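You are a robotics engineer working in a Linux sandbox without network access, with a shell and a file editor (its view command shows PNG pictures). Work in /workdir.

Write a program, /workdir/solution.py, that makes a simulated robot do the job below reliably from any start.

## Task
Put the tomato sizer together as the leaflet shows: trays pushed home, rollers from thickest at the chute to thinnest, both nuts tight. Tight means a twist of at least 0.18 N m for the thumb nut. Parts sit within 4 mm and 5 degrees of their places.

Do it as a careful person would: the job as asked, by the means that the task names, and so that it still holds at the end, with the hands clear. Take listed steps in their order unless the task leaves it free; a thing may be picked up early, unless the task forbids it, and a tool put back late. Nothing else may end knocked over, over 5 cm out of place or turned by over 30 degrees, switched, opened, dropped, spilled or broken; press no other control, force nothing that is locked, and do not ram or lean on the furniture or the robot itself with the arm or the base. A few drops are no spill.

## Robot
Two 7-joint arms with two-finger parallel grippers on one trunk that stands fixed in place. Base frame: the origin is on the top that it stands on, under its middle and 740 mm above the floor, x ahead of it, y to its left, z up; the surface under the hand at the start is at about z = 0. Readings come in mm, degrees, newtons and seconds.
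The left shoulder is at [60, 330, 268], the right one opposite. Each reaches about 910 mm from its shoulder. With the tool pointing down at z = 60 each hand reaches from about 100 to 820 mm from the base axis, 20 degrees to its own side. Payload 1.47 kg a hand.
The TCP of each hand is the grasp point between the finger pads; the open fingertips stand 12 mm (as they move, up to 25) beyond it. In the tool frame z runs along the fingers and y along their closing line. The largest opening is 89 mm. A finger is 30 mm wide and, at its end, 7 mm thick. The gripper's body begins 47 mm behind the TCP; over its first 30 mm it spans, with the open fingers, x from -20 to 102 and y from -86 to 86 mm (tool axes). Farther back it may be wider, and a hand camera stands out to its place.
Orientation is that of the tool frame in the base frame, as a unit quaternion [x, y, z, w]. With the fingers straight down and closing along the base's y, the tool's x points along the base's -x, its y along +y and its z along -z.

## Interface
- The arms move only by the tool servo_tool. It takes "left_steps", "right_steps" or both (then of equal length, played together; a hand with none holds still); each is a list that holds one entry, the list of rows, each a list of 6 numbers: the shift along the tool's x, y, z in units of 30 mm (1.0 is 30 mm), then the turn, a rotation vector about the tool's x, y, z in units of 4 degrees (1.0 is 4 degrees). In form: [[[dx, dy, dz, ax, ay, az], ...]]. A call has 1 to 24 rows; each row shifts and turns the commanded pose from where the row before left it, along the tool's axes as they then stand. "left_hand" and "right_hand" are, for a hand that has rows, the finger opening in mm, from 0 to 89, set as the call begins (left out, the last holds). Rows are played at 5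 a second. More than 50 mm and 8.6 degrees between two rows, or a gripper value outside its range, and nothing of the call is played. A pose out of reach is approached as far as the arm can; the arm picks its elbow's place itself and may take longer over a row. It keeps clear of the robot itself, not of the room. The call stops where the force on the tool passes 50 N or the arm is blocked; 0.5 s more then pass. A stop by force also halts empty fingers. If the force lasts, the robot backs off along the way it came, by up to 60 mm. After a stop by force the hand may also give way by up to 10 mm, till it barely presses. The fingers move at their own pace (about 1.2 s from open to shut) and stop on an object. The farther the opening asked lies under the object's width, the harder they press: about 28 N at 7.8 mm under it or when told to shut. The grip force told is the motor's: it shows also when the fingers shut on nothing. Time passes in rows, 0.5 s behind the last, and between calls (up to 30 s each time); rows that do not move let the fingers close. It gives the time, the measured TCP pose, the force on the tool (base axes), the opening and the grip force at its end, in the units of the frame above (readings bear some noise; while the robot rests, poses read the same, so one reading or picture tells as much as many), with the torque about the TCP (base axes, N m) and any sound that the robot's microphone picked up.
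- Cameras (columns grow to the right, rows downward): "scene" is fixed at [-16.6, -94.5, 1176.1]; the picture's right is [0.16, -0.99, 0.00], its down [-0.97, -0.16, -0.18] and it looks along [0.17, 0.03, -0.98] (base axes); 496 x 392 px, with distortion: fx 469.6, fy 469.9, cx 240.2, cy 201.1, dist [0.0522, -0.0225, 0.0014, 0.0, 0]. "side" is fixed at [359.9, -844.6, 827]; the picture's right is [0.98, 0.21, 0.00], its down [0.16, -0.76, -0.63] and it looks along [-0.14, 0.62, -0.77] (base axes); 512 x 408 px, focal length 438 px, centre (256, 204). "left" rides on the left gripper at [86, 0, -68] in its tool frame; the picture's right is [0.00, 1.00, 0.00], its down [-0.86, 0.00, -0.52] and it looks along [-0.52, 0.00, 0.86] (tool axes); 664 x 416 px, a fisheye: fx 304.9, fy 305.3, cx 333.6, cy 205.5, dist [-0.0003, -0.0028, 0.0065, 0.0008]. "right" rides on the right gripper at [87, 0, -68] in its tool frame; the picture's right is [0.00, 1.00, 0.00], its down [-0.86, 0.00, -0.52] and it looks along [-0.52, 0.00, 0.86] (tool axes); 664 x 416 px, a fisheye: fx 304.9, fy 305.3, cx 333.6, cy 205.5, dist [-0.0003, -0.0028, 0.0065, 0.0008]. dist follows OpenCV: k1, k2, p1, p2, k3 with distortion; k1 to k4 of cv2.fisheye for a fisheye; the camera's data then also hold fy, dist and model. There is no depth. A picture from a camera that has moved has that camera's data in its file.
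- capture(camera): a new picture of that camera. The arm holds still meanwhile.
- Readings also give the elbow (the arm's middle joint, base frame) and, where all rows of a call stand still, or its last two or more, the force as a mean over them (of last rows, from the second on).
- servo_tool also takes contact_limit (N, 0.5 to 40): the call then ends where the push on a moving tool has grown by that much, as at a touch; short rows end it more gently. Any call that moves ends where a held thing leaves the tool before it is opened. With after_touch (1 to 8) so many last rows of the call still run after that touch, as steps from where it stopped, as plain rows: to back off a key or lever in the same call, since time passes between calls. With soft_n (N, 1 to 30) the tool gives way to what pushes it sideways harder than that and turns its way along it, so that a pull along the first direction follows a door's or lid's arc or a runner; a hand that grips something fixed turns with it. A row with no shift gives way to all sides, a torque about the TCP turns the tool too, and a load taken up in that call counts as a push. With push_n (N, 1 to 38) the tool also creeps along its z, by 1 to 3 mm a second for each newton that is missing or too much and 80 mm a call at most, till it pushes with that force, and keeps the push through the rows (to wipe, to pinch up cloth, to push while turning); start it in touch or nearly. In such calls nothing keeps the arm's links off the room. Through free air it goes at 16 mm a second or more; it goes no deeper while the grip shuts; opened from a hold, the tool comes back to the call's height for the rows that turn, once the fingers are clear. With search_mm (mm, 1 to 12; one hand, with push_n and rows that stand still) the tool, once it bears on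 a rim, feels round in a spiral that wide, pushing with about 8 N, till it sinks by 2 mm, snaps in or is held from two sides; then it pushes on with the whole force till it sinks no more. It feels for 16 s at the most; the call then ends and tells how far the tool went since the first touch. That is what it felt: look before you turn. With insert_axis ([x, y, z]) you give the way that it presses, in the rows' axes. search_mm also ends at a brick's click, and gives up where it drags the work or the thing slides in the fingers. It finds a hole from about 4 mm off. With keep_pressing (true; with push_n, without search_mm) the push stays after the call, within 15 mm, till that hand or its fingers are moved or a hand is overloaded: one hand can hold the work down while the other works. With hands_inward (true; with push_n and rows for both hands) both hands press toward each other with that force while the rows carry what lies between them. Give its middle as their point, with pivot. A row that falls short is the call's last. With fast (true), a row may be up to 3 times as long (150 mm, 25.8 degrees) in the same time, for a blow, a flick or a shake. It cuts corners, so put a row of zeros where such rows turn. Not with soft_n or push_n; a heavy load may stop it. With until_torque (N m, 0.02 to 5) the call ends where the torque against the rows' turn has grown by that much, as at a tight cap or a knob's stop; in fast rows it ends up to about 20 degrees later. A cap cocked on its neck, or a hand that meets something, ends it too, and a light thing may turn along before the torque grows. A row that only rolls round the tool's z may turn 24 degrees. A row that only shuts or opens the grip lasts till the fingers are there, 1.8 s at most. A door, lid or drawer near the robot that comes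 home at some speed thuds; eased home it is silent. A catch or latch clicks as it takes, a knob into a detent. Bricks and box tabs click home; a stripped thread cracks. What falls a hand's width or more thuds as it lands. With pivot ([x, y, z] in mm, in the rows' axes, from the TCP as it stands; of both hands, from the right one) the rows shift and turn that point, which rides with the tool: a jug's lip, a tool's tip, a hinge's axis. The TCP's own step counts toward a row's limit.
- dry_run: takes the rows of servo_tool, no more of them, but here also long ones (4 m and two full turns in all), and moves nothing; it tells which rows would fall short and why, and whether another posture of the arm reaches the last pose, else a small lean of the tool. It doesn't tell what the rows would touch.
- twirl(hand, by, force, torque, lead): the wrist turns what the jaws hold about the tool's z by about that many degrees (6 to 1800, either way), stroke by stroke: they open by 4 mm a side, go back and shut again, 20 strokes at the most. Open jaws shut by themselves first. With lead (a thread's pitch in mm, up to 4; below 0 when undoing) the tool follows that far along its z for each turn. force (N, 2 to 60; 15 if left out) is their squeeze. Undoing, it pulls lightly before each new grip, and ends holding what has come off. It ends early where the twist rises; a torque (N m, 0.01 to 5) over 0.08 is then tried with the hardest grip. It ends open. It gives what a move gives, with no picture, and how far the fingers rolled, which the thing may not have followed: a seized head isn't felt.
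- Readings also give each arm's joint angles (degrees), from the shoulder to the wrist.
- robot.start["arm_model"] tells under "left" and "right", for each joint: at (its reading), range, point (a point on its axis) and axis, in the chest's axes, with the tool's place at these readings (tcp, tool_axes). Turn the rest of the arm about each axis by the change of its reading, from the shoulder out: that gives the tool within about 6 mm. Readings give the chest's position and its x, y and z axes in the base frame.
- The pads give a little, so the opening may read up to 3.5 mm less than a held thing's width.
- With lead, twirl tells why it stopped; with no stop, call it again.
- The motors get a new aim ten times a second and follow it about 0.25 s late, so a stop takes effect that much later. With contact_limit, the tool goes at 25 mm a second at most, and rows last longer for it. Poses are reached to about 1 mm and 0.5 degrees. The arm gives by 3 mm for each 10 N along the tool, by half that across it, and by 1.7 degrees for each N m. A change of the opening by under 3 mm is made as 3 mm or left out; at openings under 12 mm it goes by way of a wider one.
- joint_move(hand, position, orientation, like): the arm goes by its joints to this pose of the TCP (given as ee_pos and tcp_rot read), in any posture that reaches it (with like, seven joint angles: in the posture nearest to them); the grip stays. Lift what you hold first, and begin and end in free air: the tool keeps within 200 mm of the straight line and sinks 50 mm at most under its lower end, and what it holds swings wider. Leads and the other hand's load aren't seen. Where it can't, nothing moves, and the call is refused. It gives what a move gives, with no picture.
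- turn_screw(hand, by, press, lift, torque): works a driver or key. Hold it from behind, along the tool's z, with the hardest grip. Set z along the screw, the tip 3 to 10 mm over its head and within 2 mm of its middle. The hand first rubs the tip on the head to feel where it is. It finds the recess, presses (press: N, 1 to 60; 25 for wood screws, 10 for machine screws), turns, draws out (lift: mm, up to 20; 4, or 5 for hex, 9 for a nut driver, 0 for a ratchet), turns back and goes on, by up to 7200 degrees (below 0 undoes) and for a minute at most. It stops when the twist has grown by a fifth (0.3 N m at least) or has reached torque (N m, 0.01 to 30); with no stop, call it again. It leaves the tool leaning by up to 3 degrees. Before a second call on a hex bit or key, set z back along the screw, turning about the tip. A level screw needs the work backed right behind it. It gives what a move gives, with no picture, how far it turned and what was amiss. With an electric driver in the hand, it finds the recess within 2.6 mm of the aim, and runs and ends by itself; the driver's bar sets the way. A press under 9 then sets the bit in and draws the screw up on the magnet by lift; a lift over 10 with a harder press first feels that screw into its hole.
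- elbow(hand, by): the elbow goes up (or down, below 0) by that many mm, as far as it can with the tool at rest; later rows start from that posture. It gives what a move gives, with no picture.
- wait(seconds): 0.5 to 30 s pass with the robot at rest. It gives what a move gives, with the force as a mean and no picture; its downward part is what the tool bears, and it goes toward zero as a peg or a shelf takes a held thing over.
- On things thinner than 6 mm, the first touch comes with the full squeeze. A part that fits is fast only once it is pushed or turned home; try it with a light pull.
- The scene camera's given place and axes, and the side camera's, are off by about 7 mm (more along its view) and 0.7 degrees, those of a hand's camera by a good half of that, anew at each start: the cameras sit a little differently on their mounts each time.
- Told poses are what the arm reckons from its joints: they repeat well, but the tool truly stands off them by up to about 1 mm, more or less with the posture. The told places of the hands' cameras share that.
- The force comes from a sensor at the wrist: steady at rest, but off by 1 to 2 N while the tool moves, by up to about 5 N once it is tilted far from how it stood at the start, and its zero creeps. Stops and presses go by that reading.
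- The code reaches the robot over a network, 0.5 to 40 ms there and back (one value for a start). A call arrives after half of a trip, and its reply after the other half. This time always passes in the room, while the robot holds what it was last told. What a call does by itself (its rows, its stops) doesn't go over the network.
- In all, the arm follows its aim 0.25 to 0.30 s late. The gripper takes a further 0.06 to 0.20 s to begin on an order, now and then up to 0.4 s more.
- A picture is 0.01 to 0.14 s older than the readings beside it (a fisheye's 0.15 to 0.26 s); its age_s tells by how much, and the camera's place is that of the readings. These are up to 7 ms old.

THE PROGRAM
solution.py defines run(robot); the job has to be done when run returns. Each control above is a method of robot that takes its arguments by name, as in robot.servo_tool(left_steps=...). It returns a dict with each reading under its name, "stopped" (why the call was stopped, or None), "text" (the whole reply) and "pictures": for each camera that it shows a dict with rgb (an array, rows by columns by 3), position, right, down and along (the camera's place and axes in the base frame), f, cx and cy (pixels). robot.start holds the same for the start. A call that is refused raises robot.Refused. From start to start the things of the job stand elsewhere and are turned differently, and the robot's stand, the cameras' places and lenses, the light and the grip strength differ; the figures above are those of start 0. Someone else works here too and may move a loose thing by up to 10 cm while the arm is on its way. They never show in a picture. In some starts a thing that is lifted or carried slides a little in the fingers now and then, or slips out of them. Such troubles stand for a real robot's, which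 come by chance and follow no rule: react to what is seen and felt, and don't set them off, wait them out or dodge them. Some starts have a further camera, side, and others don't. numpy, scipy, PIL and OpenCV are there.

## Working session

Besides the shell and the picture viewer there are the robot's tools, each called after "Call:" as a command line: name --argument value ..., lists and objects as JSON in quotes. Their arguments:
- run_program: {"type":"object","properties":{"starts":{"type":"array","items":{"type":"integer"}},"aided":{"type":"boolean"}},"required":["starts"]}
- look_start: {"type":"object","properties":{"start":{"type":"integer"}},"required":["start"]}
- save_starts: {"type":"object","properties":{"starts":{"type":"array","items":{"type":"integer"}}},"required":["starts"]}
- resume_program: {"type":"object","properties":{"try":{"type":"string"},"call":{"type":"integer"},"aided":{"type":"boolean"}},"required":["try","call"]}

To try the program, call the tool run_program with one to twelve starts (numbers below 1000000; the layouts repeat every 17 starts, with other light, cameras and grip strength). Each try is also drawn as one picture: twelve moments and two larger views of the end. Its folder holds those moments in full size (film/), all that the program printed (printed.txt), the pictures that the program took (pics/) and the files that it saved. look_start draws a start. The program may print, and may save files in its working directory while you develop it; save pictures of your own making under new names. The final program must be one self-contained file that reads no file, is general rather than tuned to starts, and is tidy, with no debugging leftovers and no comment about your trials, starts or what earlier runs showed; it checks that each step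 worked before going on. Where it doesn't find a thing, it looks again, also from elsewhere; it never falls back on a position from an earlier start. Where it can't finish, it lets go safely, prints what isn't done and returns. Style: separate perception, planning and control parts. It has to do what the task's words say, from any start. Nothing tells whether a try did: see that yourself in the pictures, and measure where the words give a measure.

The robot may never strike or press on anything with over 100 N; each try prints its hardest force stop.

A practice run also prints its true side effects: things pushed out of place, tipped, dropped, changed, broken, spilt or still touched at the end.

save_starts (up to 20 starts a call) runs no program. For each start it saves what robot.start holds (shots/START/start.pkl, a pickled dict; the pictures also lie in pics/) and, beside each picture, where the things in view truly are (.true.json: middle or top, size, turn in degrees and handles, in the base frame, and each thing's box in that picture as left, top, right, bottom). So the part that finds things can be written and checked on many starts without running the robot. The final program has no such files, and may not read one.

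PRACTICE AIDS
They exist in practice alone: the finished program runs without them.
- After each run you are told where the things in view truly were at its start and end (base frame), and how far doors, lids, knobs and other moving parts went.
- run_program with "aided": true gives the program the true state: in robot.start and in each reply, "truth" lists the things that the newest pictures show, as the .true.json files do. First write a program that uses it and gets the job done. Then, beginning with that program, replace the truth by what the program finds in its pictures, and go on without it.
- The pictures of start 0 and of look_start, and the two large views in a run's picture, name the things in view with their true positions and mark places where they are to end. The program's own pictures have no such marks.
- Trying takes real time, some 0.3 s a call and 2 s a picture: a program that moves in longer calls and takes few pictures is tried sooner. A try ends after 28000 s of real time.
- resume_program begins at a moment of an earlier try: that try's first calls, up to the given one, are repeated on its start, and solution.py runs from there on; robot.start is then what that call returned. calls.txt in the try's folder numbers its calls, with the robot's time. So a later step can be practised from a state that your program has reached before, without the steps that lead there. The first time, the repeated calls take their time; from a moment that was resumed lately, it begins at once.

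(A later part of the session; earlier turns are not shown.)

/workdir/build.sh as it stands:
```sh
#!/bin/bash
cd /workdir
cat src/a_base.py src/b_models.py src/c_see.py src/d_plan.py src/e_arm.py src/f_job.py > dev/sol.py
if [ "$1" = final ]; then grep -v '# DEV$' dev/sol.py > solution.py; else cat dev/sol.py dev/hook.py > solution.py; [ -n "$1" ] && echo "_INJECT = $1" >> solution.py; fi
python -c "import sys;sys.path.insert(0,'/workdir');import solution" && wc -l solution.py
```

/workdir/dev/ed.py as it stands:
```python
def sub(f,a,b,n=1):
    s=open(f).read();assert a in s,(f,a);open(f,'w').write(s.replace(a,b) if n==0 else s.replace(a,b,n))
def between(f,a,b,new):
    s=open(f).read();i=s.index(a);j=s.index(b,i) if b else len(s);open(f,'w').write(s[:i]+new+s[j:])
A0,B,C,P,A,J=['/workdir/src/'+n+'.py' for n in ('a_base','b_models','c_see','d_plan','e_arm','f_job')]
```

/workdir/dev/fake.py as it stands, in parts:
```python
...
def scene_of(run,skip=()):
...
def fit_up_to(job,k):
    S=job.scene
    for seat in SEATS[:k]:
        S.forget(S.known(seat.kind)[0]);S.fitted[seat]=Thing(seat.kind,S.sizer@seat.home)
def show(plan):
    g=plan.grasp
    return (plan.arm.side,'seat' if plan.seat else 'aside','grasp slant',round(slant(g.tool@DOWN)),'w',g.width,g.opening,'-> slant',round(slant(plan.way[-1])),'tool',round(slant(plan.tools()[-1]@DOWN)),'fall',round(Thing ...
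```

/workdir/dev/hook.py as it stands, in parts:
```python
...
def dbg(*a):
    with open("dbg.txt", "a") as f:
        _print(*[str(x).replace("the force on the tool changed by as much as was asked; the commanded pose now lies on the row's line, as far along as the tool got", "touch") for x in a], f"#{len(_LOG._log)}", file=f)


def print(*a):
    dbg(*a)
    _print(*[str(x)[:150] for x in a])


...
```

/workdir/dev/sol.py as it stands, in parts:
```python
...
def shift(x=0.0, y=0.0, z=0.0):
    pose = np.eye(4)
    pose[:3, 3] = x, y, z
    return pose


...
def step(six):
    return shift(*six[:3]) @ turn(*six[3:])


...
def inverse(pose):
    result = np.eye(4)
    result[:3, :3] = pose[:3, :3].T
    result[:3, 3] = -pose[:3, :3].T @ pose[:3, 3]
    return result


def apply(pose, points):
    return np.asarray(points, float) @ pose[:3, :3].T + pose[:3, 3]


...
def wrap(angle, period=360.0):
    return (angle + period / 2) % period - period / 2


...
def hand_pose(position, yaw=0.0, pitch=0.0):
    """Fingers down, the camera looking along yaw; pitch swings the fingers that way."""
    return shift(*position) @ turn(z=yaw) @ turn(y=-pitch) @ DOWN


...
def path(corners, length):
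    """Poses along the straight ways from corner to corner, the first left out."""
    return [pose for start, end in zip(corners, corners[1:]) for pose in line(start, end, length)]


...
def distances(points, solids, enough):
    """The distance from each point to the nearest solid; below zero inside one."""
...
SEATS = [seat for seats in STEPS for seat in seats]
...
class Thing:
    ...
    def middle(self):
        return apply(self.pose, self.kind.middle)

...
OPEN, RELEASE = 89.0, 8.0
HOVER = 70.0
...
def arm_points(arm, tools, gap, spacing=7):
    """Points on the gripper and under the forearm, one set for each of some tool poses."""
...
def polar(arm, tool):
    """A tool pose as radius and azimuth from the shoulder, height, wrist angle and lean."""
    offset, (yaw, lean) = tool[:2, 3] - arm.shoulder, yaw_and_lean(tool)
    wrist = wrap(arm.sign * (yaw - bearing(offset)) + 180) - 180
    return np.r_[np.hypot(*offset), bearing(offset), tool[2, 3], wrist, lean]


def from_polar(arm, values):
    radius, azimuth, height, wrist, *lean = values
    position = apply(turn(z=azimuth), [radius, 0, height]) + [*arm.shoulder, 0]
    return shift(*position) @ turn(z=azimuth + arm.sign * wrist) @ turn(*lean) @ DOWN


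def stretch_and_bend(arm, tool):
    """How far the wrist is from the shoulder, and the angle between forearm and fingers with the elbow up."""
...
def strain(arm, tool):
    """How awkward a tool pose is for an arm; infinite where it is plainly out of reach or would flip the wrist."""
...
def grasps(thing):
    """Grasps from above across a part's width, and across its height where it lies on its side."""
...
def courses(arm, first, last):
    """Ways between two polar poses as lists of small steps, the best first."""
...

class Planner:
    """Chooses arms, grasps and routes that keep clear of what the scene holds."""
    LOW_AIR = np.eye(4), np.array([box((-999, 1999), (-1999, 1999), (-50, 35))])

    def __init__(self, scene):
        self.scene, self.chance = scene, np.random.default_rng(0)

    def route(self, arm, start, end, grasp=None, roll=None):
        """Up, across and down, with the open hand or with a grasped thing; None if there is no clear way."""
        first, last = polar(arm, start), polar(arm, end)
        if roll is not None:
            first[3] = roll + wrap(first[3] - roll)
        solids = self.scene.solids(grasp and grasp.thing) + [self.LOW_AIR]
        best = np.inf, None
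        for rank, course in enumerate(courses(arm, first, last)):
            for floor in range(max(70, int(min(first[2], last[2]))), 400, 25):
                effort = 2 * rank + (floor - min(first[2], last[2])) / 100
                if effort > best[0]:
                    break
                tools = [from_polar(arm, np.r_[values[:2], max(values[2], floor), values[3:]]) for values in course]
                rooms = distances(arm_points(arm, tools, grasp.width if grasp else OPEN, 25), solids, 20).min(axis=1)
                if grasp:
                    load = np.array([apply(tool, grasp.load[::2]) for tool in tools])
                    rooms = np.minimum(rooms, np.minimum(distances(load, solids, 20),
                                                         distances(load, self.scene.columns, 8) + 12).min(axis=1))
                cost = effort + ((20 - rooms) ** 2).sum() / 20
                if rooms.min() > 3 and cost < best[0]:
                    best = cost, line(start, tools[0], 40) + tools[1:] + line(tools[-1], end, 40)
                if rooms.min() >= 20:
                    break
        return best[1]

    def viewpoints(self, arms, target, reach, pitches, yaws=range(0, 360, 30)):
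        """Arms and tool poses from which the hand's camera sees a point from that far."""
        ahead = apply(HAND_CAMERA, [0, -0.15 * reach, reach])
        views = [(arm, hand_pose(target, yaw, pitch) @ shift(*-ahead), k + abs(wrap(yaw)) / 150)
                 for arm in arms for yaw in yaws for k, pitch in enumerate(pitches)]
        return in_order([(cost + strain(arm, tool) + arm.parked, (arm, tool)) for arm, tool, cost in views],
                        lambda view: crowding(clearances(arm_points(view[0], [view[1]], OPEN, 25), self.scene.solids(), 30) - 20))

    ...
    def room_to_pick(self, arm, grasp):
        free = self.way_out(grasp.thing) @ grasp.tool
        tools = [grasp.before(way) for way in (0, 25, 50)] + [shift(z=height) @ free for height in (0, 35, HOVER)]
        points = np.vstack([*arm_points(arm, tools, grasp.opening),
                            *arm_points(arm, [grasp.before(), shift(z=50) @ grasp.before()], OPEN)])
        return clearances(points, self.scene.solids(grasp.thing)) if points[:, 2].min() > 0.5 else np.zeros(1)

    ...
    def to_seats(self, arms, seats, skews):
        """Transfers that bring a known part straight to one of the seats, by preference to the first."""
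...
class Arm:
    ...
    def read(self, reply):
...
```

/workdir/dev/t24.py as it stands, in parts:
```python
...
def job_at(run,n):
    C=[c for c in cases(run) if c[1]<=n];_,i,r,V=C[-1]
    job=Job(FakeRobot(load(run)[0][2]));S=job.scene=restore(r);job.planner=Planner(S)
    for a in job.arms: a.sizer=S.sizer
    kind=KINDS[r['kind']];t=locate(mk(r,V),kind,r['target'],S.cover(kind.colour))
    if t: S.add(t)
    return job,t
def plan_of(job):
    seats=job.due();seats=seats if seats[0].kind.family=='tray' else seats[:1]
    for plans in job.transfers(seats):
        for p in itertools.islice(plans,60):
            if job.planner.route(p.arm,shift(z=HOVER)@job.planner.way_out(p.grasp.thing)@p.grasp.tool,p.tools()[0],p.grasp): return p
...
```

Call:
run_program --starts '[0,2,4,10,11,15]' --aided true

```text
start 0: the program ran to its end; ended at 954 s after 513 calls; force stops 0; side effects: none; picture: runs/034_start0/film.png
truly, at the start (base frame, mm): catch tray middle [262.0, -387.0, 17.0], turned -93.0 degrees; catch tray middle [179.0, -525.0, 17.0], turned -21.0 degrees; catch tray middle [118.0, -190.0, 17.0], turned 42.0 degrees; thickest roller middle [286.0, 252.0, 30.0], turned -117.0 degrees; thick roller middle [338.0, 355.0, 30.0], turned -117.0 degrees; thin roller middle [259.0, 200.0, 30.0], turned -117.0 degrees; thinnest roller middle [312.0, 304.0, 30.0], turned -117.0 degrees; keeper bar middle [366.0, -418.0, 6.0], turned -92.0 degrees; keeper bar middle [420.0, -410.0, 6.0], turned -89.0 degrees; thumb nut middle [395.0, 95.0, 9.0], turned 100.0 degrees; thumb nut middle [475.0, 181.0, 9.0], turned 122.0 degrees; leaflet middle [579.0, -105.0, 133.0], turned -90.0 degrees; roller rack middle [299.0, 277.0, 17.0], turned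 -117.0 degrees
truly, at the end (base frame, mm): catch tray middle [327.0, -48.0, 21.0], turned -90.0 degrees; catch tray middle [327.0, -105.0, 21.0], turned -90.0 degrees; catch tray middle [327.0, -163.0, 21.0], turned -90.0 degrees; thickest roller middle [351.0, -21.0, 70.0], turned -90.0 degrees; thick roller middle [647.0, 467.0, 17.0], turned -147.0 degrees; thin roller middle [260.0, 200.0, 30.0], turned -117.0 degrees; thinnest roller middle [311.0, 304.0, 30.0], turned 63.0 degrees; keeper bar middle [367.0, -418.0, 6.0], turned -93.0 degrees; keeper bar middle [420.0, -410.0, 6.0], turned -89.0 degrees; thumb nut middle [395.0, 95.0, 9.0], turned 100.0 degrees; thumb nut middle [475.0, 181.0, 9.0], turned 122.0 degrees; guide roller middle [215.0, 510.0, 25.0], turned -90.0 degrees; guide roller middle [215.0, 440.0, 25.0], turned -90.0 degrees; retaining cap middle [295.0, 510.0, 8.0], turned -90.0 degrees; retaining cap middle [295.0, 440.0, 8.0], turned -90.0 degrees; peel plate middle [375.0, 475.0, 36.0], turned -90.0 degrees
Trying again: dropped on purpose.
Trying again: the part slipped out of the right hand.
Trying again: the part slipped out of the left hand.
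Trying again: dropped on purpose.
<run_path>.Stuck: the thick roller is nowhere to be seen
Giving up: the thick roller is nowhere to be seen.
Not done: thick roller, thin roller, thinnest roller, back keeper bar, front keeper bar, back thumb nut, front thumb nut.

start 2: the program ran to its end; ended at 2348 s after 1153 calls; force stops 0; side effects: none; picture: runs/034_start2/film.png
truly, at the start (base frame, mm): catch tray middle [201.0, -246.0, 17.0], turned -101.0 degrees; catch tray middle [264.0, -367.0, 17.0], turned -132.0 degrees; catch tray middle [227.0, -96.0, 17.0], turned -99.0 degrees; thickest roller middle [216.0, 242.0, 30.0], turned -105.0 degrees; thick roller middle [245.0, 354.0, 30.0], turned -105.0 degrees; thin roller middle [201.0, 186.0, 30.0], turned -105.0 degrees; thinnest roller middle [230.0, 298.0, 30.0], turned -105.0 degrees; keeper bar middle [405.0, -337.0, 6.0], turned -93.0 degrees; keeper bar middle [446.0, -304.0, 6.0], turned -91.0 degrees; thumb nut middle [587.0, 341.0, 9.0], turned 25.0 degrees; thumb nut middle [557.0, 415.0, 9.0], turned -143.0 degrees; leaflet middle [591.0, 58.0, 133.0], turned -87.0 degrees; roller rack middle [223.0, 270.0, 17.0], turned -105.0 degrees
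truly, at the end (base frame, mm): 
Trying again: dropped on purpose.
Trying again: dropped on purpose.
Trying again: dropped on purpose.
Trying again: dropped on purpose.
Trying again: dropped on purpose.
Trying again: dropped on purpose.
<run_path>.Stuck: the thumb nut is nowhere to be seen
Giving up: the thumb nut is nowhere to be seen.
Not done: front thumb nut.

start 4: the program ran to its end; ended at 1361 s after 598 calls; force stops 0; side effects: sizer thin was dropped, not set down; sizer rail was dropped, not set down; sizer thick was dropped, not set down; picture: runs/034_start4/film.png
truly, at the start (base frame, mm): catch tray middle [220.0, -467.0, 17.0], turned 63.0 degrees; catch tray middle [292.0, -624.0, 17.0], turned -40.0 degrees; catch tray middle [252.0, -316.0, 17.0], turned 53.0 degrees; thickest roller middle [186.0, 98.0, 30.0], turned -106.0 degrees; thick roller middle [217.0, 209.0, 30.0], turned -106.0 degrees; thin roller middle [170.0, 42.0, 30.0], turned -106.0 degrees; thinnest roller middle [201.0, 153.0, 30.0], turned -106.0 degrees; keeper bar middle [420.0, -456.0, 6.0], turned -85.0 degrees; keeper bar middle [614.0, -536.0, 6.0], turned -133.0 degrees; thumb nut middle [422.0, 74.0, 9.0], turned 35.0 degrees; thumb nut middle [323.0, 175.0, 9.0], turned -98.0 degrees; leaflet middle [621.0, -173.0, 133.0], turned -87.0 degrees; roller rack middle [193.0, 125.0, 17.0], turned -106.0 degrees
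truly, at the end (base frame, mm): catch tray middle [377.0, -98.0, 21.0], turned -90.0 degrees; catch tray middle [377.0, -155.0, 21.0], turned -90.0 degrees; catch tray middle [377.0, -213.0, 21.0], turned -90.0 degrees; thickest roller middle [400.0, -71.0, 70.0], turned -90.0 degrees; thick roller middle [400.0, -127.0, 70.0], turned -90.0 degrees; thin roller middle [400.0, -183.0, 70.0], turned -90.0 degrees; thinnest roller middle [400.0, -239.0, 70.0], turned -90.0 degrees; keeper bar middle [451.0, -155.0, 84.0], turned 90.0 degrees; keeper bar middle [348.0, -154.0, 84.0], turned -90.0 degrees; thumb nut middle [348.0, -155.0, 99.0], turned -15.0 degrees; thumb nut middle [452.0, -155.0, 99.0], turned -29.0 degrees; guide roller middle [265.0, 460.0, 25.0], turned -90.0 degrees; hub flange middle [280.0, 875.0, 25.0], turned -90.0 degrees; guide roller middle [265.0, 390.0, 25.0], turned -90.0 degrees; retaining cap middle [345.0, 460.0, 8.0], turned -90.0 degrees
Trying again: the right arm didn't get through: it fell short.
Trying again: dropped on purpose.
Trying again: the fingers didn't close on the thick roller.
Trying again: dropped on purpose.
Trying again: dropped on purpose.
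The sizer is put together.

start 10: the program ran to its end; ended at 1712 s after 812 calls; force stops 0; side effects: none; picture: runs/034_start10/film.png
truly, at the start (base frame, mm): catch tray middle [354.0, -751.0, 17.0], turned 93.0 degrees; catch tray middle [192.0, -828.0, 17.0], turned -62.0 degrees; catch tray middle [192.0, -560.0, 17.0], turned -73.0 degrees; thickest roller middle [210.0, -159.0, 30.0], turned -77.0 degrees; thick roller middle [185.0, -46.0, 30.0], turned -77.0 degrees; thin roller middle [223.0, -216.0, 30.0], turned -77.0 degrees; thinnest roller middle [198.0, -103.0, 30.0], turned -77.0 degrees; keeper bar middle [501.0, -768.0, 6.0], turned -89.0 degrees; keeper bar middle [460.0, -761.0, 6.0], turned -88.0 degrees; thumb nut middle [467.0, -205.0, 9.0], turned -90.0 degrees; thumb nut middle [511.0, -132.0, 9.0], turned -165.0 degrees; peel plate middle [425.0, 125.0, 36.0], turned -90.0 degrees; retaining cap middle [345.0, 90.0, 8.0], turned -90.0 degrees; plate stand middle [425.0, 125.0, 8.0], turned -90.0 degrees; guide roller middle [265.0, 90.0, 25.0], turned -90.0 degrees; roller rack middle [204.0, -132.0, 17.0], turned -77.0 degrees
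truly, at the end (base frame, mm): catch tray middle [377.0, -397.0, 21.0], turned -90.0 degrees; catch tray middle [377.0, -455.0, 21.0], turned -90.0 degrees; catch tray middle [377.0, -513.0, 21.0], turned -90.0 degrees; thickest roller middle [400.0, -371.0, 70.0], turned -90.0 degrees; thick roller middle [400.0, -426.0, 70.0], turned -90.0 degrees; thin roller middle [399.0, -483.0, 70.0], turned -90.0 degrees; thinnest roller middle [399.0, -538.0, 70.0], turned -90.0 degrees; keeper bar middle [348.0, -454.0, 84.0], turned -90.0 degrees; keeper bar middle [452.0, -455.0, 84.0], turned -90.0 degrees; thumb nut middle [348.0, -455.0, 99.0], turned 94.0 degrees; thumb nut middle [452.0, -455.0, 99.0], turned 180.0 degrees; basil label roll middle [275.0, 690.0, 23.0], turned -90.0 degrees; hub flange middle [280.0, 575.0, 25.0], turned -90.0 degrees; cover flange middle [420.0, 575.0, 9.0], turned -90.0 degrees
Trying again: the part slipped out of the right hand.
Trying again: dropped on purpose.
Trying again: dropped on purpose.
Trying again: dropped on purpose.
Trying again: dropped on purpose.
Trying again: dropped on purpose.
Trying again: dropped on purpose.
The sizer is put together.

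start 11: the program ran to its end; ended at 2454 s after 1198 calls; force stops 0; side effects: sizer nut on the floor; picture: runs/034_start11/film.png
truly, at the start (base frame, mm): catch tray middle [219.0, -307.0, 17.0], turned 46.0 degrees; catch tray middle [211.0, -471.0, 17.0], turned 62.0 degrees; catch tray middle [85.0, -104.0, 17.0], turned -103.0 degrees; thickest roller middle [176.0, 121.0, 30.0], turned -109.0 degrees; thick roller middle [215.0, 231.0, 30.0], turned -109.0 degrees; thin roller middle [157.0, 66.0, 30.0], turned -109.0 degrees; thinnest roller middle [195.0, 176.0, 30.0], turned -109.0 degrees; keeper bar middle [382.0, -380.0, 6.0], turned -104.0 degrees; keeper bar middle [471.0, -368.0, 6.0], turned 86.0 degrees; thumb nut middle [368.0, 318.0, 9.0], turned 98.0 degrees; thumb nut middle [406.0, 226.0, 9.0], turned -90.0 degrees; leaflet middle [546.0, 11.0, 133.0], turned -92.0 degrees; roller rack middle [186.0, 148.0, 17.0], turned -109.0 degrees
truly, at the end (base frame, mm): catch tray middle [327.0, 3.0, 21.0], turned -89.0 degrees; catch tray middle [327.0, -56.0, 21.0], turned -90.0 degrees; catch tray middle [327.0, -114.0, 21.0], turned -90.0 degrees; thickest roller middle [351.0, 29.0, 70.0], turned -90.0 degrees; thick roller middle [350.0, -28.0, 70.0], turned -90.0 degrees; thin roller middle [350.0, -84.0, 70.0], turned -90.0 degrees; thinnest roller middle [350.0, -139.0, 70.0], turned -90.0 degrees; keeper bar middle [402.0, -55.0, 84.0], turned -90.0 degrees; keeper bar middle [299.0, -54.0, 84.0], turned 90.0 degrees; thumb nut middle [402.0, -55.0, 99.0], turned -139.0 degrees; guide roller middle [215.0, 560.0, 25.0], turned -90.0 degrees; guide roller middle [215.0, 490.0, 25.0], turned -90.0 degrees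; retaining cap middle [295.0, 490.0, 8.0], turned -90.0 degrees; peel plate middle [375.0, 525.0, 36.0], turned -90.0 degrees; plate stand middle [375.0, 525.0, 8.0], turned -90.0 degrees
Trying again: dropped on purpose.
Trying again: dropped on purpose.
Trying again: dropped on purpose.
Trying again: the part slipped out of the right hand.
Trying again: the part slipped out of the right hand.
Trying again: dropped on purpose.
Trying again: dropped on purpose.
Trying again: the part slipped out of the right hand.
<run_path>.Stuck: the thumb nut is nowhere to be seen
Giving up: the thumb nut is nowhere to be seen.
Not done: front thumb nut.

start 15: the program ran to its end; ended at 1788 s after 838 calls; force stops 0; side effects: none; picture: runs/034_start15/film.png
truly, at the start (base frame, mm): catch tray middle [247.0, -462.0, 17.0], turned -99.0 degrees; catch tray middle [281.0, -569.0, 17.0], turned -95.0 degrees; catch tray middle [218.0, -332.0, 17.0], turned -117.0 degrees; thickest roller middle [254.0, 141.0, 30.0], turned -60.0 degrees; thick roller middle [196.0, 242.0, 30.0], turned -60.0 degrees; thin roller middle [283.0, 91.0, 30.0], turned -60.0 degrees; thinnest roller middle [225.0, 192.0, 30.0], turned -60.0 degrees; keeper bar middle [444.0, -505.0, 6.0], turned -88.0 degrees; keeper bar middle [486.0, -289.0, 6.0], turned -90.0 degrees; thumb nut middle [448.0, 130.0, 9.0], turned 54.0 degrees; thumb nut middle [540.0, 132.0, 9.0], turned 142.0 degrees; roller rack middle [240.0, 166.0, 17.0], turned -60.0 degrees; leaflet middle [621.0, -172.0, 133.0], turned -92.0 degrees; retaining cap middle [345.0, 390.0, 8.0], turned -90.0 degrees; guide roller middle [265.0, 390.0, 25.0], turned -90.0 degrees
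truly, at the end (base frame, mm): catch tray middle [377.0, -97.0, 21.0], turned -90.0 degrees; catch tray middle [377.0, -155.0, 21.0], turned -90.0 degrees; catch tray middle [377.0, -214.0, 21.0], turned -90.0 degrees; thickest roller middle [400.0, -71.0, 70.0], turned -90.0 degrees; thick roller middle [400.0, -127.0, 70.0], turned -90.0 degrees; thin roller middle [400.0, -183.0, 70.0], turned 90.0 degrees; thinnest roller middle [401.0, -239.0, 70.0], turned 90.0 degrees; keeper bar middle [348.0, -156.0, 84.0], turned 90.0 degrees; keeper bar middle [452.0, -154.0, 84.0], turned 90.0 degrees; thumb nut middle [452.0, -155.0, 99.0], turned 120.0 degrees; thumb nut middle [730.0, 214.0, 9.0], turned 87.0 degrees; guide roller middle [265.0, 460.0, 25.0], turned -90.0 degrees; guide roller middle [265.0, 390.0, 25.0], turned -90.0 degrees; retaining cap middle [345.0, 460.0, 8.0], turned -90.0 degrees
Trying again: dropped on purpose.
Trying again: dropped on purpose.
Trying again: dropped on purpose.
Trying again: dropped on purpose.
Trying again: dropped on purpose.
Trying again: no hand can take the thumb nut.
Trying again: no hand can take the thumb nut.
<run_path>.Stuck: the thumb nut is nowhere to be seen
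Giving up: the thumb nut is nowhere to be seen.
Not done: front thumb nut.
```

```bash
cd /workdir && for r in 0 2 11 15; do echo "== $r"; grep -n "PLAN\|Trying\|Giving\|TRUTH\|LOST" runs/034_start$r/dbg.txt | tail -13 | cut -c1-130; done; echo; grep -A3 "didn't close" runs/034_start4/dbg.txt | cut -c1-150;  grep -B8 "didn't close" runs/034_start4/dbg.txt | cut -c1-190
```

```text
== 0
53:PLAN red tray right 359.1 #186
62:PLAN aside right 411.6 #218
67:PLAN green tray right 463.5 #246
76:PLAN thickest roller left 526.9 #281
78:Trying again: the part slipped out of the left hand. #287
79:  LOST at [-57.4 354.9  72. ] from [-60.5 356.4  30.2] #287
80:  TRUTH thickest roller [([-59, 356, 30], 25)] #293
84:PLAN thickest roller left 586.5 #311
90:PLAN thick roller left 619.0 #331
92:Trying again: dropped on purpose. #341
93:  LOST at [ 45.6 380.  188.6] from [ -7.  460.   30.2] #341
94:  TRUTH thick roller [([301, 570, 17], 1)] #347
103:Giving up: the thick roller is nowhere to be seen. #533
== 2
120:PLAN back thumb nut left 894.3 #513
123:Trying again: dropped on purpose. #526
124:  LOST at [158.4 277.1 224.3] from [157.1 369.5  -0.2] #526
125:  TRUTH thumb nut [] #533
130:PLAN back thumb nut left 955.6 #551
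133:Trying again: dropped on purpose. #564
134:  LOST at [142.3 133.  273.8] from [187.3 295.8  -0.2] #564
135:  TRUTH thumb nut [] #571
150:PLAN aside left 1130.0 #644
168:PLAN aside left 1328.2 #739
187:PLAN aside left 1534.0 #836
202:PLAN back thumb nut left 1708.6 #944
249:Giving up: the thumb nut is nowhere to be seen. #1212
== 11
118:  TRUTH thumb nut [([-52, 238, 9], 180), ([56, 281, 9], 0)] #486
130:PLAN back thumb nut left 971.7 #543
133:Trying again: dropped on purpose. #556
134:  LOST at [ 75.6 204.2 173.2] from [ 56.2 280.4  -0.3] #556
135:  TRUTH thumb nut [([-52, 238, 9], 180), ([-470, 1103, -728], 42)] #563
151:PLAN aside left 1164.7 #655
169:PLAN aside left 1386.7 #749
187:PLAN back thumb nut right 1598.3 #841
190:Trying again: the part slipped out of the right hand. #851
191:  LOST at [ -0.7 239.3  89.6] from [ -0.6 240.2  -0.3] #851
192:  TRUTH thumb nut [([0, 240, 9], 0)] #858
210:PLAN back thumb nut left 1825.1 #946
257:Giving up: the thumb nut is nowhere to be seen. #1265
== 15
103:  LOST at [  74.  -266.5  247.1] from [  43.9 -350.2   -0.4] #451
104:  TRUTH keeper bar [([68, -265, 6], 0), ([86, -134, 6], 0)] #457
108:PLAN aside right 890.1 #474
113:PLAN back keeper bar right 945.5 #503
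120:PLAN front keeper bar right 981.1 #526
127:PLAN back thumb nut right 1019.4 #550
138:PLAN front thumb nut left 1220.1 #582
141:Trying again: dropped on purpose. #595
142:  LOST at [139.3 286.8 172.8] from [139.9 287.5  -0.4] #595
143:  TRUTH thumb nut [([52, 0, 99], 0), ([330, 369, 9], 180)] #602
144:Trying again: no hand can take the thumb nut. #602
155:Trying again: no hand can take the thumb nut. #648
188:Giving up: the thumb nut is nowhere to be seen. #880

Trying again: the fingers didn't close on the thick roller. #314
lead thick roller [521.1 204.9   0. ] #317
  locate thick roller 3 2062 [422.4 206.2  17.4] [421.9 206.6  17. ] 0 0.0 0.8 0.5 1.0 [1.0, 1.0, 1.0] [(1.08, 0)] #332
  try left thick roller [ 382.  -19.   31. -100.   -0.   -0.] [ 569.  -53.  118. -233.   -0.   -0.] 52.0 True True #333
  try left aside thick roller [ 276.  -38.   62. -194.    0.  -14.] [ 484.  -18.   71. -288.    0.   19.] 52.0 True True #278
PLAN aside left 485.2 #279
  refit thick roller [ 0.1  0.3  0.   0.2  0.  -0.3] 0.99 1.0 #281
lead thick roller [520.6 205.1   0. ] #290
  locate thick roller 3 2011 [521.2 207.1  18.1] [520.9 206.3  17. ] 0 0.0 0.81 0.5 1.0 [1.0, 1.0, 1.0] [(1.09, 0)] #306
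  try left thick roller [ 477.  -15.   31. -105.   -0.   -0.] [ 569.  -53.  118. -233.   -0.   -0.] 52.0 True True #307
PLAN thick roller left 542.0 #308
  refit thick roller [-1.3 -0.2  0.   0.   0.   0.1] 0.79 1.0 #310
Trying again: the fingers didn't close on the thick roller. #314
```

```bash
cd /workdir && python - <<'EOF'
import cv2,numpy as np
ims=[]
for r in (0,2,15,11):
    im=cv2.imread(f'runs/034_start{r}/film.png');ims.append(im[600:1000,60:580])
cv2.imwrite('v/m1.png',np.vstack([np.hstack(ims[:2]),np.hstack(ims[2:])]))
EOF
```

```text
(no output)
```

View /workdir/v/m1.png

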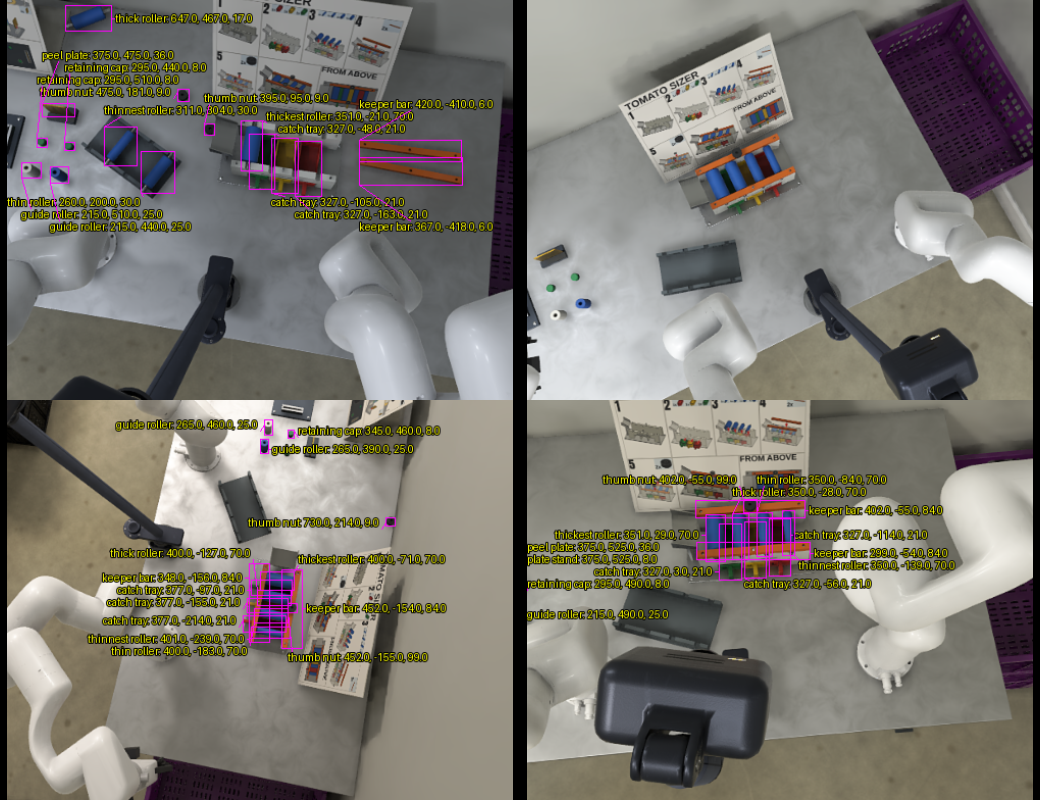

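```bash
cd /workdir && grep -h -A1 "slipped out" runs/0[23]*/dbg.txt | grep LOST | python -c "
import sys,re,numpy as np
R=[]
for l in sys.stdin:
    a=[np.array(x.split(),float) for x in re.findall(r'\[([^\]]*)\]',l)]
    R.append((a[0][2],np.linalg.norm(a[0][:2]-a[1][:2])))
R=np.array(R);print(len(R),'height',np.percentile(R[:,0],[10,25,50,75,90,100]).round(),'from pick',np.percentile(R[:,1],[10,25,50,75,90,100]).round())"
grep -h -A1 "on purpose" runs/034*/dbg.txt | grep LOST | python -c "
import sys,re,numpy as np
R=np.array([np.array(re.findall(r'\[([^\]]*)\]',l)[0].split(),float)[2] for l in sys.stdin]);print(len(R),np.percentile(R,[10,25,50,75,90,100]).round())"
sed -n '143,160p' runs/034_start15/dbg.txt | cut -c1-180; cat dev/t24.py
```

```text
53 height [ 89.  99. 109. 172. 198. 239.] from pick [  1.   8.  26.  88. 161. 308.]
27 [137. 149. 173. 189. 209. 274.]
  TRUTH thumb nut [([52, 0, 99], 0), ([330, 369, 9], 180)] #602
Trying again: no hand can take the thumb nut. #602
  review front keeper bar [-1.2 -0.4  0.8 -1.2  0.2 -0.1] 1.7 0.98 1.0 #617
  review red tray [-0.6 -0.2 -0.6  1.6  0.3 -0.5] 1.5 0.75 1.0 #617
  review yellow tray [-0.4 -0.5 -1.   0.4  0.3 -0.1] 1.5 0.71 1.0 #617
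  review green tray [ 0.4  0.3 -0.6  0.4 -0.2  0.3] 0.9 0.65 1.0 #617
lead thumb nut [319.9 -79.9   0. ] #617
  locate thumb nut 3 200 [ 331.1 -109.8   19.4] [ 327.3 -111.5   32. ] 124 16.1 0.54 0.25 1.0 [0.65, 0.18, 0.65] [(0.64, 124), (0.56, 180)] #633
  locate thumb nut 3 128 [438.7 -97.   61.5] [ 427.3 -100.1   60.8] 69 47.0 0.31 0.4 1.0 [0.79, 0.52, 0.58] [(0.47, 69), (0.45, 114), (0.4, 99), (0.26, 92)] #633
  locate thumb nut 3 120 [399.1 -16.7  52.4] [392.3 -19.   57.2] 59 43.8 0.42 0.14 1.0 [0.35, 0.4, 0.44] [(0.47, 59), (0.37, 68), (0.35, 81), (0.25, 118)] #633
lead thumb nut [540.4 133.2   0. ] #633
  locate thumb nut 3 117 [716.6 208.2  20.6] [731.3 214.1   8.5] 180 0.0 0.99 0.53 1.0 [1.0, 1.0, 1.0] [(1.29, 180), (0.64, 0)] #648
Trying again: no hand can take the thumb nut. #648
lead thumb nut [731.3 214.1   0. ] #651
lead thumb nut [319.9 -79.9   0. ] #652
  locate thumb nut 3 190 [ 331.4 -109.3   20. ] [ 329.7 -110.2   28.4] 60 15.0 0.6 0.45 1.0 [0.56, 0.0, 0.48] [(0.78, 60), (0.56, 180), (0.43, 59), (0.41, 141)] #666
  locate thumb nut 3 139 [439.3 -99.8  63.3] [434.9 -98.8  59.6] 59 46.2 0.26 0.43 1.0 [0.55, 0.38, 0.36] [(0.44, 59), (0.39, 82), (0.35, 119), (0.32, 103)] #666
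  locate thumb nut 3 126 [396.4 -16.   56.6] [395.  -21.7  52.3] 86 38.6 0.19 0.5 1.0 [0.4, 0.38, 0.69] [(0.39, 86), (0.36, 71), (0.35, 137), (0.35, 115)] #666
# plans for the scenes of examine notes: RUN:n
from t17 import *
np.set_printoptions(precision=1,suppress=True,linewidth=200)
def job_at(run,n):
    C=[c for c in cases(run) if c[1]<=n];_,i,r,V=C[-1]
    job=Job(FakeRobot(load(run)[0][2]));S=job.scene=restore(r);job.planner=Planner(S)
    for a in job.arms: a.sizer=S.sizer
    kind=KINDS[r['kind']];t=locate(mk(r,V),kind,r['target'],S.cover(kind.colour))
    if t: S.add(t)
    return job,t
def plan_of(job):
    seats=job.due();seats=seats if seats[0].kind.family=='tray' else seats[:1]
    for plans in job.transfers(seats):
        for p in itertools.islice(plans,60):
            if job.planner.route(p.arm,shift(z=HOVER)@job.planner.way_out(p.grasp.thing)@p.grasp.tool,p.tools()[0],p.grasp): return p
if __name__=='__main__':
  for a in sys.argv[1:]:
    run,n=a.split(':');job,t=job_at(run,int(n));t0=time.time();S=job.scene
    print(a,t and (t.kind.name,apply(inverse(S.sizer),t.middle),round(bearing((inverse(S.sizer)@t.pose)[:,0])),round(slant(t.pose))))
    p=plan_of(job)
    print('  ',round(time.time()-t0,1),p and (p.grasp.thing.kind.name,show(p),p.grasp.lengthwise,'tip',apply(p.grasp.hand,[0,0,24]),job.planner.way_out(p.grasp.thing)[:3,3],job.planner.room_to_pick(p.arm,p.grasp).min()))
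```

```bash
cd /workdir/dev && cat > t38.py <<'EOF'
from t24 import *
job,t=job_at('034_start15',648);S=job.scene;P=job.planner
print(apply(inverse(S.sizer),t.middle))
G=list(grasps(t));arm=job.arms[1]
st=np.array([strain(arm,g.tool) for g in G]);ro=np.array([P.room_to_pick(arm,g).min() if np.isfinite(s) else -99 for g,s in zip(G,st)])
print(len(G),np.isfinite(st).sum(),(ro>1).sum(),ro.max())
for k in np.argsort(-ro)[:3]: print(polar(arm,G[k].tool),st[k],P.room_to_pick(arm,G[k]))
print(stretch_and_bend(arm,hand_pose([*t.middle[:2],30],180,0)),stretch_and_bend(arm,hand_pose([*t.middle[:2],30],180,-28)))
p=plan_of(job);print(p and show(p))
EOF
python t38.py 2>&1 | tail; sed -n '160,188p' ../runs/034_start15/dbg.txt | grep "lead\|731\|730" | cut -c1-150 | head -12
```

```text
  locate thumb nut 3 117 [716.6 208.2  20.6] [731.3 214.1   8.5] 180 0.0 0.99 0.53 1.0 [1.0, 1.0, 1.0] [(1.29, 180), (0.64, 0)]
[330.9 369.5   8.1]
180 108 0 -5.343318313707869
[674.3 -10.1  31.5 -25.3   0.  -28. ] 1.8741070296767766 [ 9.   9.  -5.3  9.   9.   9.   9.   9.   9.   9.   9.   9.   9.   9.   9.   9. ]
[674.3 -10.1  31.5 -25.3   0.  -28. ] 1.8741070296767766 [ 9.   9.  -5.3  9.   9.   9.   9.   9.   9.   9.   9.   9.   9.   9.   9.   9. ]
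[ 673.8   -9.6   31.5 -344.9    0.   -28. ] 2.779326428953063 [  9.    9.  -12.7   9.    9.    9.    9.    9.    9.    9.    9.    9.    9.    9.    9.    9. ]
(np.float64(605.3297454263663), np.float64(58.65460757627062)) (np.float64(502.93942523890087), np.float64(7.900141624980616))
None
lead thumb nut [ 400.3 -155.4    0. ] #670
lead thumb nut [239.7 166.3   0. ] #686
lead thumb nut [ 475.6 -211.5    0. ] #701
lead thumb nut [481.1 -18.    0. ] #723
lead thumb nut [ 350.2 -277.9    0. ] #740
lead thumb nut [ 414.3 -688.2    0. ] #760
lead thumb nut [395.9 -62.4   0. ] #784
lead thumb nut [37.2 12.5  0. ] #806
lead thumb nut [ 489.4 -129.3    0. ] #811
lead thumb nut [ -67.3 -144.4    0. ] #851
```

```bash
cd /workdir/dev && cat > t38.py <<'EOF'
from t24 import *
job,t=job_at('034_start15',648);S=job.scene;P=job.planner
arm=job.arms[1]
for g in grasps(t):
    v=polar(arm,g.tool)
    if abs(v[3]+180)<25 and g.opening==36:
        pts=apply(inverse(S.sizer),arm_points(arm,[g.tool],36)[0]);k=pts[:,0].argmax()
        print(v,round(strain(arm,g.tool),1),P.room_to_pick(arm,g).min().round(1),pts[k],k,len(pts))
EOF
python t38.py 2>&1 | tail -15
```

```text
  locate thumb nut 3 117 [716.6 208.2  20.6] [731.3 214.1   8.5] 180 0.0 0.99 0.53 1.0 [1.0, 1.0, 1.0] [(1.29, 180), (0.64, 0)]
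[ 687.1   -9.6   30.4 -204.8   -0.   -15. ] inf -50.0 [468.1 390.4  99.4] 2966 3336
[ 688.2   -9.5   31.5 -204.8   -0.   -28. ] inf -50.0 [511.7 461.  184.2] 3112 3336
[ 681.3   -9.8   29.4 -185.1   -0.    -0. ] 2.3 -48.0 [440.8 376.5 130. ] 2926 3336
[ 674.8   -9.8   30.4 -185.1   -0.    15. ] 0.3 -50.0 [415.8 378.5 114.3] 2933 3336
[ 687.7   -9.8   30.4 -185.    -0.   -15. ] inf -50.0 [469.6 374.1  99.4] 2926 3336
[ 669.9   -9.9   29.1 -185.2    0.    55. ] inf 0.0 [350. 393.  27.] 32 3336
[ 688.9   -9.7   31.5 -185.    -0.   -28. ] inf -50.0 [518.6 414.9 184.2] 3112 3336
[ 681.3   -9.8   29.4 -165.1   -0.    -0. ] 2.3 -49.9 [436.6 338.5 130. ] 2926 3336
[ 675.    -9.7   30.4 -164.9   -0.    15. ] 0.3 -50.0 [413.7 349.  114.3] 2933 3336
[ 687.5   -9.9   30.4 -165.2   -0.   -15. ] inf -50.0 [462.8 326.4  99.4] 2926 3336
[ 670.3   -9.5   29.1 -164.8   -0.    55. ] inf -9.0 [356.9 385.1  27. ] 32 3336
[ 688.7  -10.    31.5 -165.2   -0.   -28. ] inf -50.0 [510.6 369.9 184.2] 3112 3336
```

```bash
cd /workdir && python - <<'EOF'
import glob,re,numpy as np
R=[]
for f in glob.glob('runs/0[23]*/dbg.txt'):
    L=open(f).read().split('\n')
    for i,l in enumerate(L):
        if 'LOST at' in l and ('slipped' in L[i-1] or 'dropped on' in L[i-1]):
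            at=np.array(re.findall(r'\[([^\]]*)\]',l)[0].split(),float)
            t=[x for x in L[i+1:i+4] if 'TRUTH' in x]
            if not t: continue
            P=[np.array(eval(p)) for p in re.findall(r'\(\s*(\[[^\]]*\])',t[0])];P=[p for p in P if not(abs(p[0])<60 and abs(p[1])<10 and p[2]>80)]
            fam=[k for k in('nut','roller','bar','tray') if k in t[0]][0]
            d=min([np.linalg.norm(p[:2]-at[:2]) for p in P],default=np.nan)
            R.append((fam,'slip' in L[i-1],at[2],d))
for fam in('nut','roller','bar','tray'):
    for lo,hi in((0,125),(125,165),(165,400)):
        print(fam,lo,hi,' '.join(('*' if s else '')+f'{d:.0f}' for f,s,z,d in sorted(R,key=lambda r:np.nan_to_num(r[3],nan=1e9)) if f==fam and lo<=z<hi))
EOF
```

```text
nut 0 125 *0 *1 *16 *37 *43 125 255 *nan *nan nan *nan *nan
nut 125 165 16 41 56 64 90 99 107 178 210 nan nan nan nan nan nan
nut 165 400 41 *42 *52 83 99 132 134 *134 169 *188 203 208 nan nan nan nan nan nan
roller 0 125 *2 *4
roller 125 165 1 1 3 3 3 4 *6 6 18
roller 165 400 6 7 9 14 15 18 19 21 25 28 30 36 56 63 69 *103 131 217 244 318 407
bar 0 125 *1 *2 *2 *nan *nan *nan
bar 125 165 3
bar 165 400 1 *2 5 5 6 7 9 11 19 *25 31 38 *40 *42 *47 *53 64 68 76 82 *nan *nan *nan nan *nan
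tray 0 125 *2 *3 *4 *5 *10 *11 *14 *16 23 *39 *58 *132 *155 *nan *nan
tray 125 165 10 13 *23 24 36 38 44
tray 165 400 8 9 11 16 17 21 *24 26 29 *31 31 32 35 38 *43 *46 65 75 76 139 nan nan
```

```bash
cd /workdir/dev && cat > e26.py <<'EOF'
from ed import *
sub(P,'''class Planner:
''','''def low_profile(floors, rooms):
    """For each step of a course the lowest of some heights that leaves as much room as the last, with ramps between."""
    enough = np.logical_and.accumulate((rooms > rooms[-1] - 0.5)[::-1])[::-1]
    needed, steps = np.array(floors)[enough.argmax(axis=0)], np.arange(rooms.shape[1])
    return (needed - 25 * (np.abs(steps[:, None] - steps) - 1).clip(0)).max(axis=1)


def lifted_course(arm, course, floors):
    """The tool poses of a course, raised to a least height or to one for each step."""
    return [from_polar(arm, np.r_[values[:2], max(values[2], floor), values[3:]])
            for values, floor in zip(course, np.broadcast_to(floors, len(course)))]


class Planner:
''')
between(P,'    def route(self','    def viewpoints(','''    def room_along(self, arm, tools, grasp):
        """The room round the open hand, or the hand and its load, at each of some poses; 20 mm are enough."""
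        solids = self.scene.solids(grasp and grasp.thing) + [self.LOW_AIR]
        rooms = [distances(arm_points(arm, tools, grasp.width if grasp else OPEN, 25), solids, 20)]
        if grasp:
            load = np.array([apply(tool, grasp.load[::2]) for tool in tools])
            rooms += [distances(load, solids, 20), distances(load, self.scene.columns, 8) + 12]
        return np.hstack(rooms).min(axis=1)

    def route(self, arm, start, end, grasp=None, roll=None):
        """Up, across and down; None if there is no clear way. A grasped thing is kept as low as the way allows."""
        first, last = polar(arm, start), polar(arm, end)
        if roll is not None:
            first[3] = roll + wrap(first[3] - roll)
        least, tools = np.inf, None
        floors = range(max(70, int(min(first[2], last[2]))), 400, 25)
        for rank, course in enumerate(courses(arm, first, last)):
            rooms = []
            for floor in floors:
                effort = 2 * rank + (floor - min(first[2], last[2])) / 100
                if effort > least or rooms and rooms[-1].min() >= 20:
                    break
                rooms.append(self.room_along(arm, lifted_course(arm, course, floor), grasp))
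                cost = effort + ((20 - rooms[-1]) ** 2).sum() / 20
                if rooms[-1].min() > 3 and cost < least:
                    least = cost
                    tools = lifted_course(arm, course, low_profile(floors, np.array(rooms)) if grasp else floor)
        return tools and path([start, *tools, end], 45)

''')
EOF
python e26.py && cd .. && ./build.sh && cd dev && cat > t39.py <<'EOF'
from fake import *
sol.dbg=lambda *a:None
for run in ['033_start7','033_start5','032_start12']:
    for k in (0,3,5,7,9,10):
        job=scene_of(run);S=job.scene
        try: fit_up_to(job,k)
        except IndexError: continue
        p=next(iter(job.planner.to_seats(job.arms,[SEATS[k]],(0,))),None)
        if not p: continue
        r=job.planner.route(p.arm,shift(z=HOVER)@p.grasp.tool,p.tools()[0],p.grasp)
        if r: print(run,SEATS[k].name,p.arm.side,[round(t[2,3]) for t in r],round(job.planner.room_along(p.arm,path(r,8)[:-6],p.grasp).min()))
EOF
python t39.py | cut -c1-230
```

```text
2427 solution.py
033_start7 green tray right [108, 108, 104, 100, 97, 95, 120, 145, 145, 145, 145, 170, 170, 170, 170, 170, 170, 131, 92, 54] 6
033_start7 thickest roller left [139, 164, 189, 189, 189, 189, 189, 189, 189, 153, 118] 20
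033_start7 thin roller left [139, 164, 189, 189, 189, 189, 189, 164, 164, 164, 164, 141, 119] 20
033_start7 back keeper bar right [99, 100, 101, 103, 104, 105, 106, 107, 109, 123, 148, 173, 198, 223, 223, 223, 223, 223, 223, 223, 223, 198, 198, 173, 148, 148, 148, 148, 173, 173, 134] 20
033_start7 back thumb nut left [99, 102, 105, 107, 110, 124, 149, 174, 199, 199, 199, 199, 174, 149, 149, 135] 20
033_start7 front thumb nut left [99, 102, 104, 107, 109, 124, 149, 174, 199, 199, 199, 174, 174, 149, 149, 149, 135] 20
033_start5 green tray right [106, 106, 106, 106, 106, 106, 102, 97, 120, 145, 145, 145, 145, 170, 170, 170, 170, 170, 131, 92, 53] 6
033_start5 thickest roller left [114, 139, 164, 189, 189, 189, 189, 189, 189, 154, 118] 20
033_start5 thin roller left [139, 164, 189, 189, 189, 189, 189, 164, 164, 164, 164, 119] 20
033_start5 back keeper bar right [99, 101, 103, 105, 106, 108, 123, 148, 173, 173, 173, 173, 173, 173, 148, 148, 148, 148, 173, 173, 134] 20
033_start5 back thumb nut left [99, 101, 103, 104, 106, 107, 124, 124, 149, 149, 149, 149, 149, 149, 149, 149, 149, 149, 149, 149, 149, 149, 149, 149, 136] 20
033_start5 front thumb nut left [99, 102, 124, 149, 174, 199, 199, 199, 199, 199, 199, 174, 149, 149, 149, 149, 136] 20
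032_start12 green tray right [107, 103, 100, 96, 95, 120, 145, 145, 145, 145, 170, 170, 170, 170, 170, 170, 170, 145, 114, 84, 53] 6
032_start12 thickest roller right [114, 114, 114, 139, 164, 189, 189, 189, 189, 189, 189, 189, 154, 118] 20
032_start12 thin roller right [115, 139, 164, 189, 189, 189, 189, 189, 189, 189, 164, 164, 164, 164, 119] 20
032_start12 back keeper bar right [123, 148, 148, 148, 148, 148, 148, 148, 148, 173, 173, 134] 20
032_start12 back thumb nut right [99, 102, 105, 108, 111, 113, 116, 119, 124, 149, 149, 149, 149, 149, 136] 20
032_start12 front thumb nut right [99, 102, 104, 107, 109, 111, 124, 149, 149, 149, 149, 149, 149, 149, 149, 149, 136] 18
```

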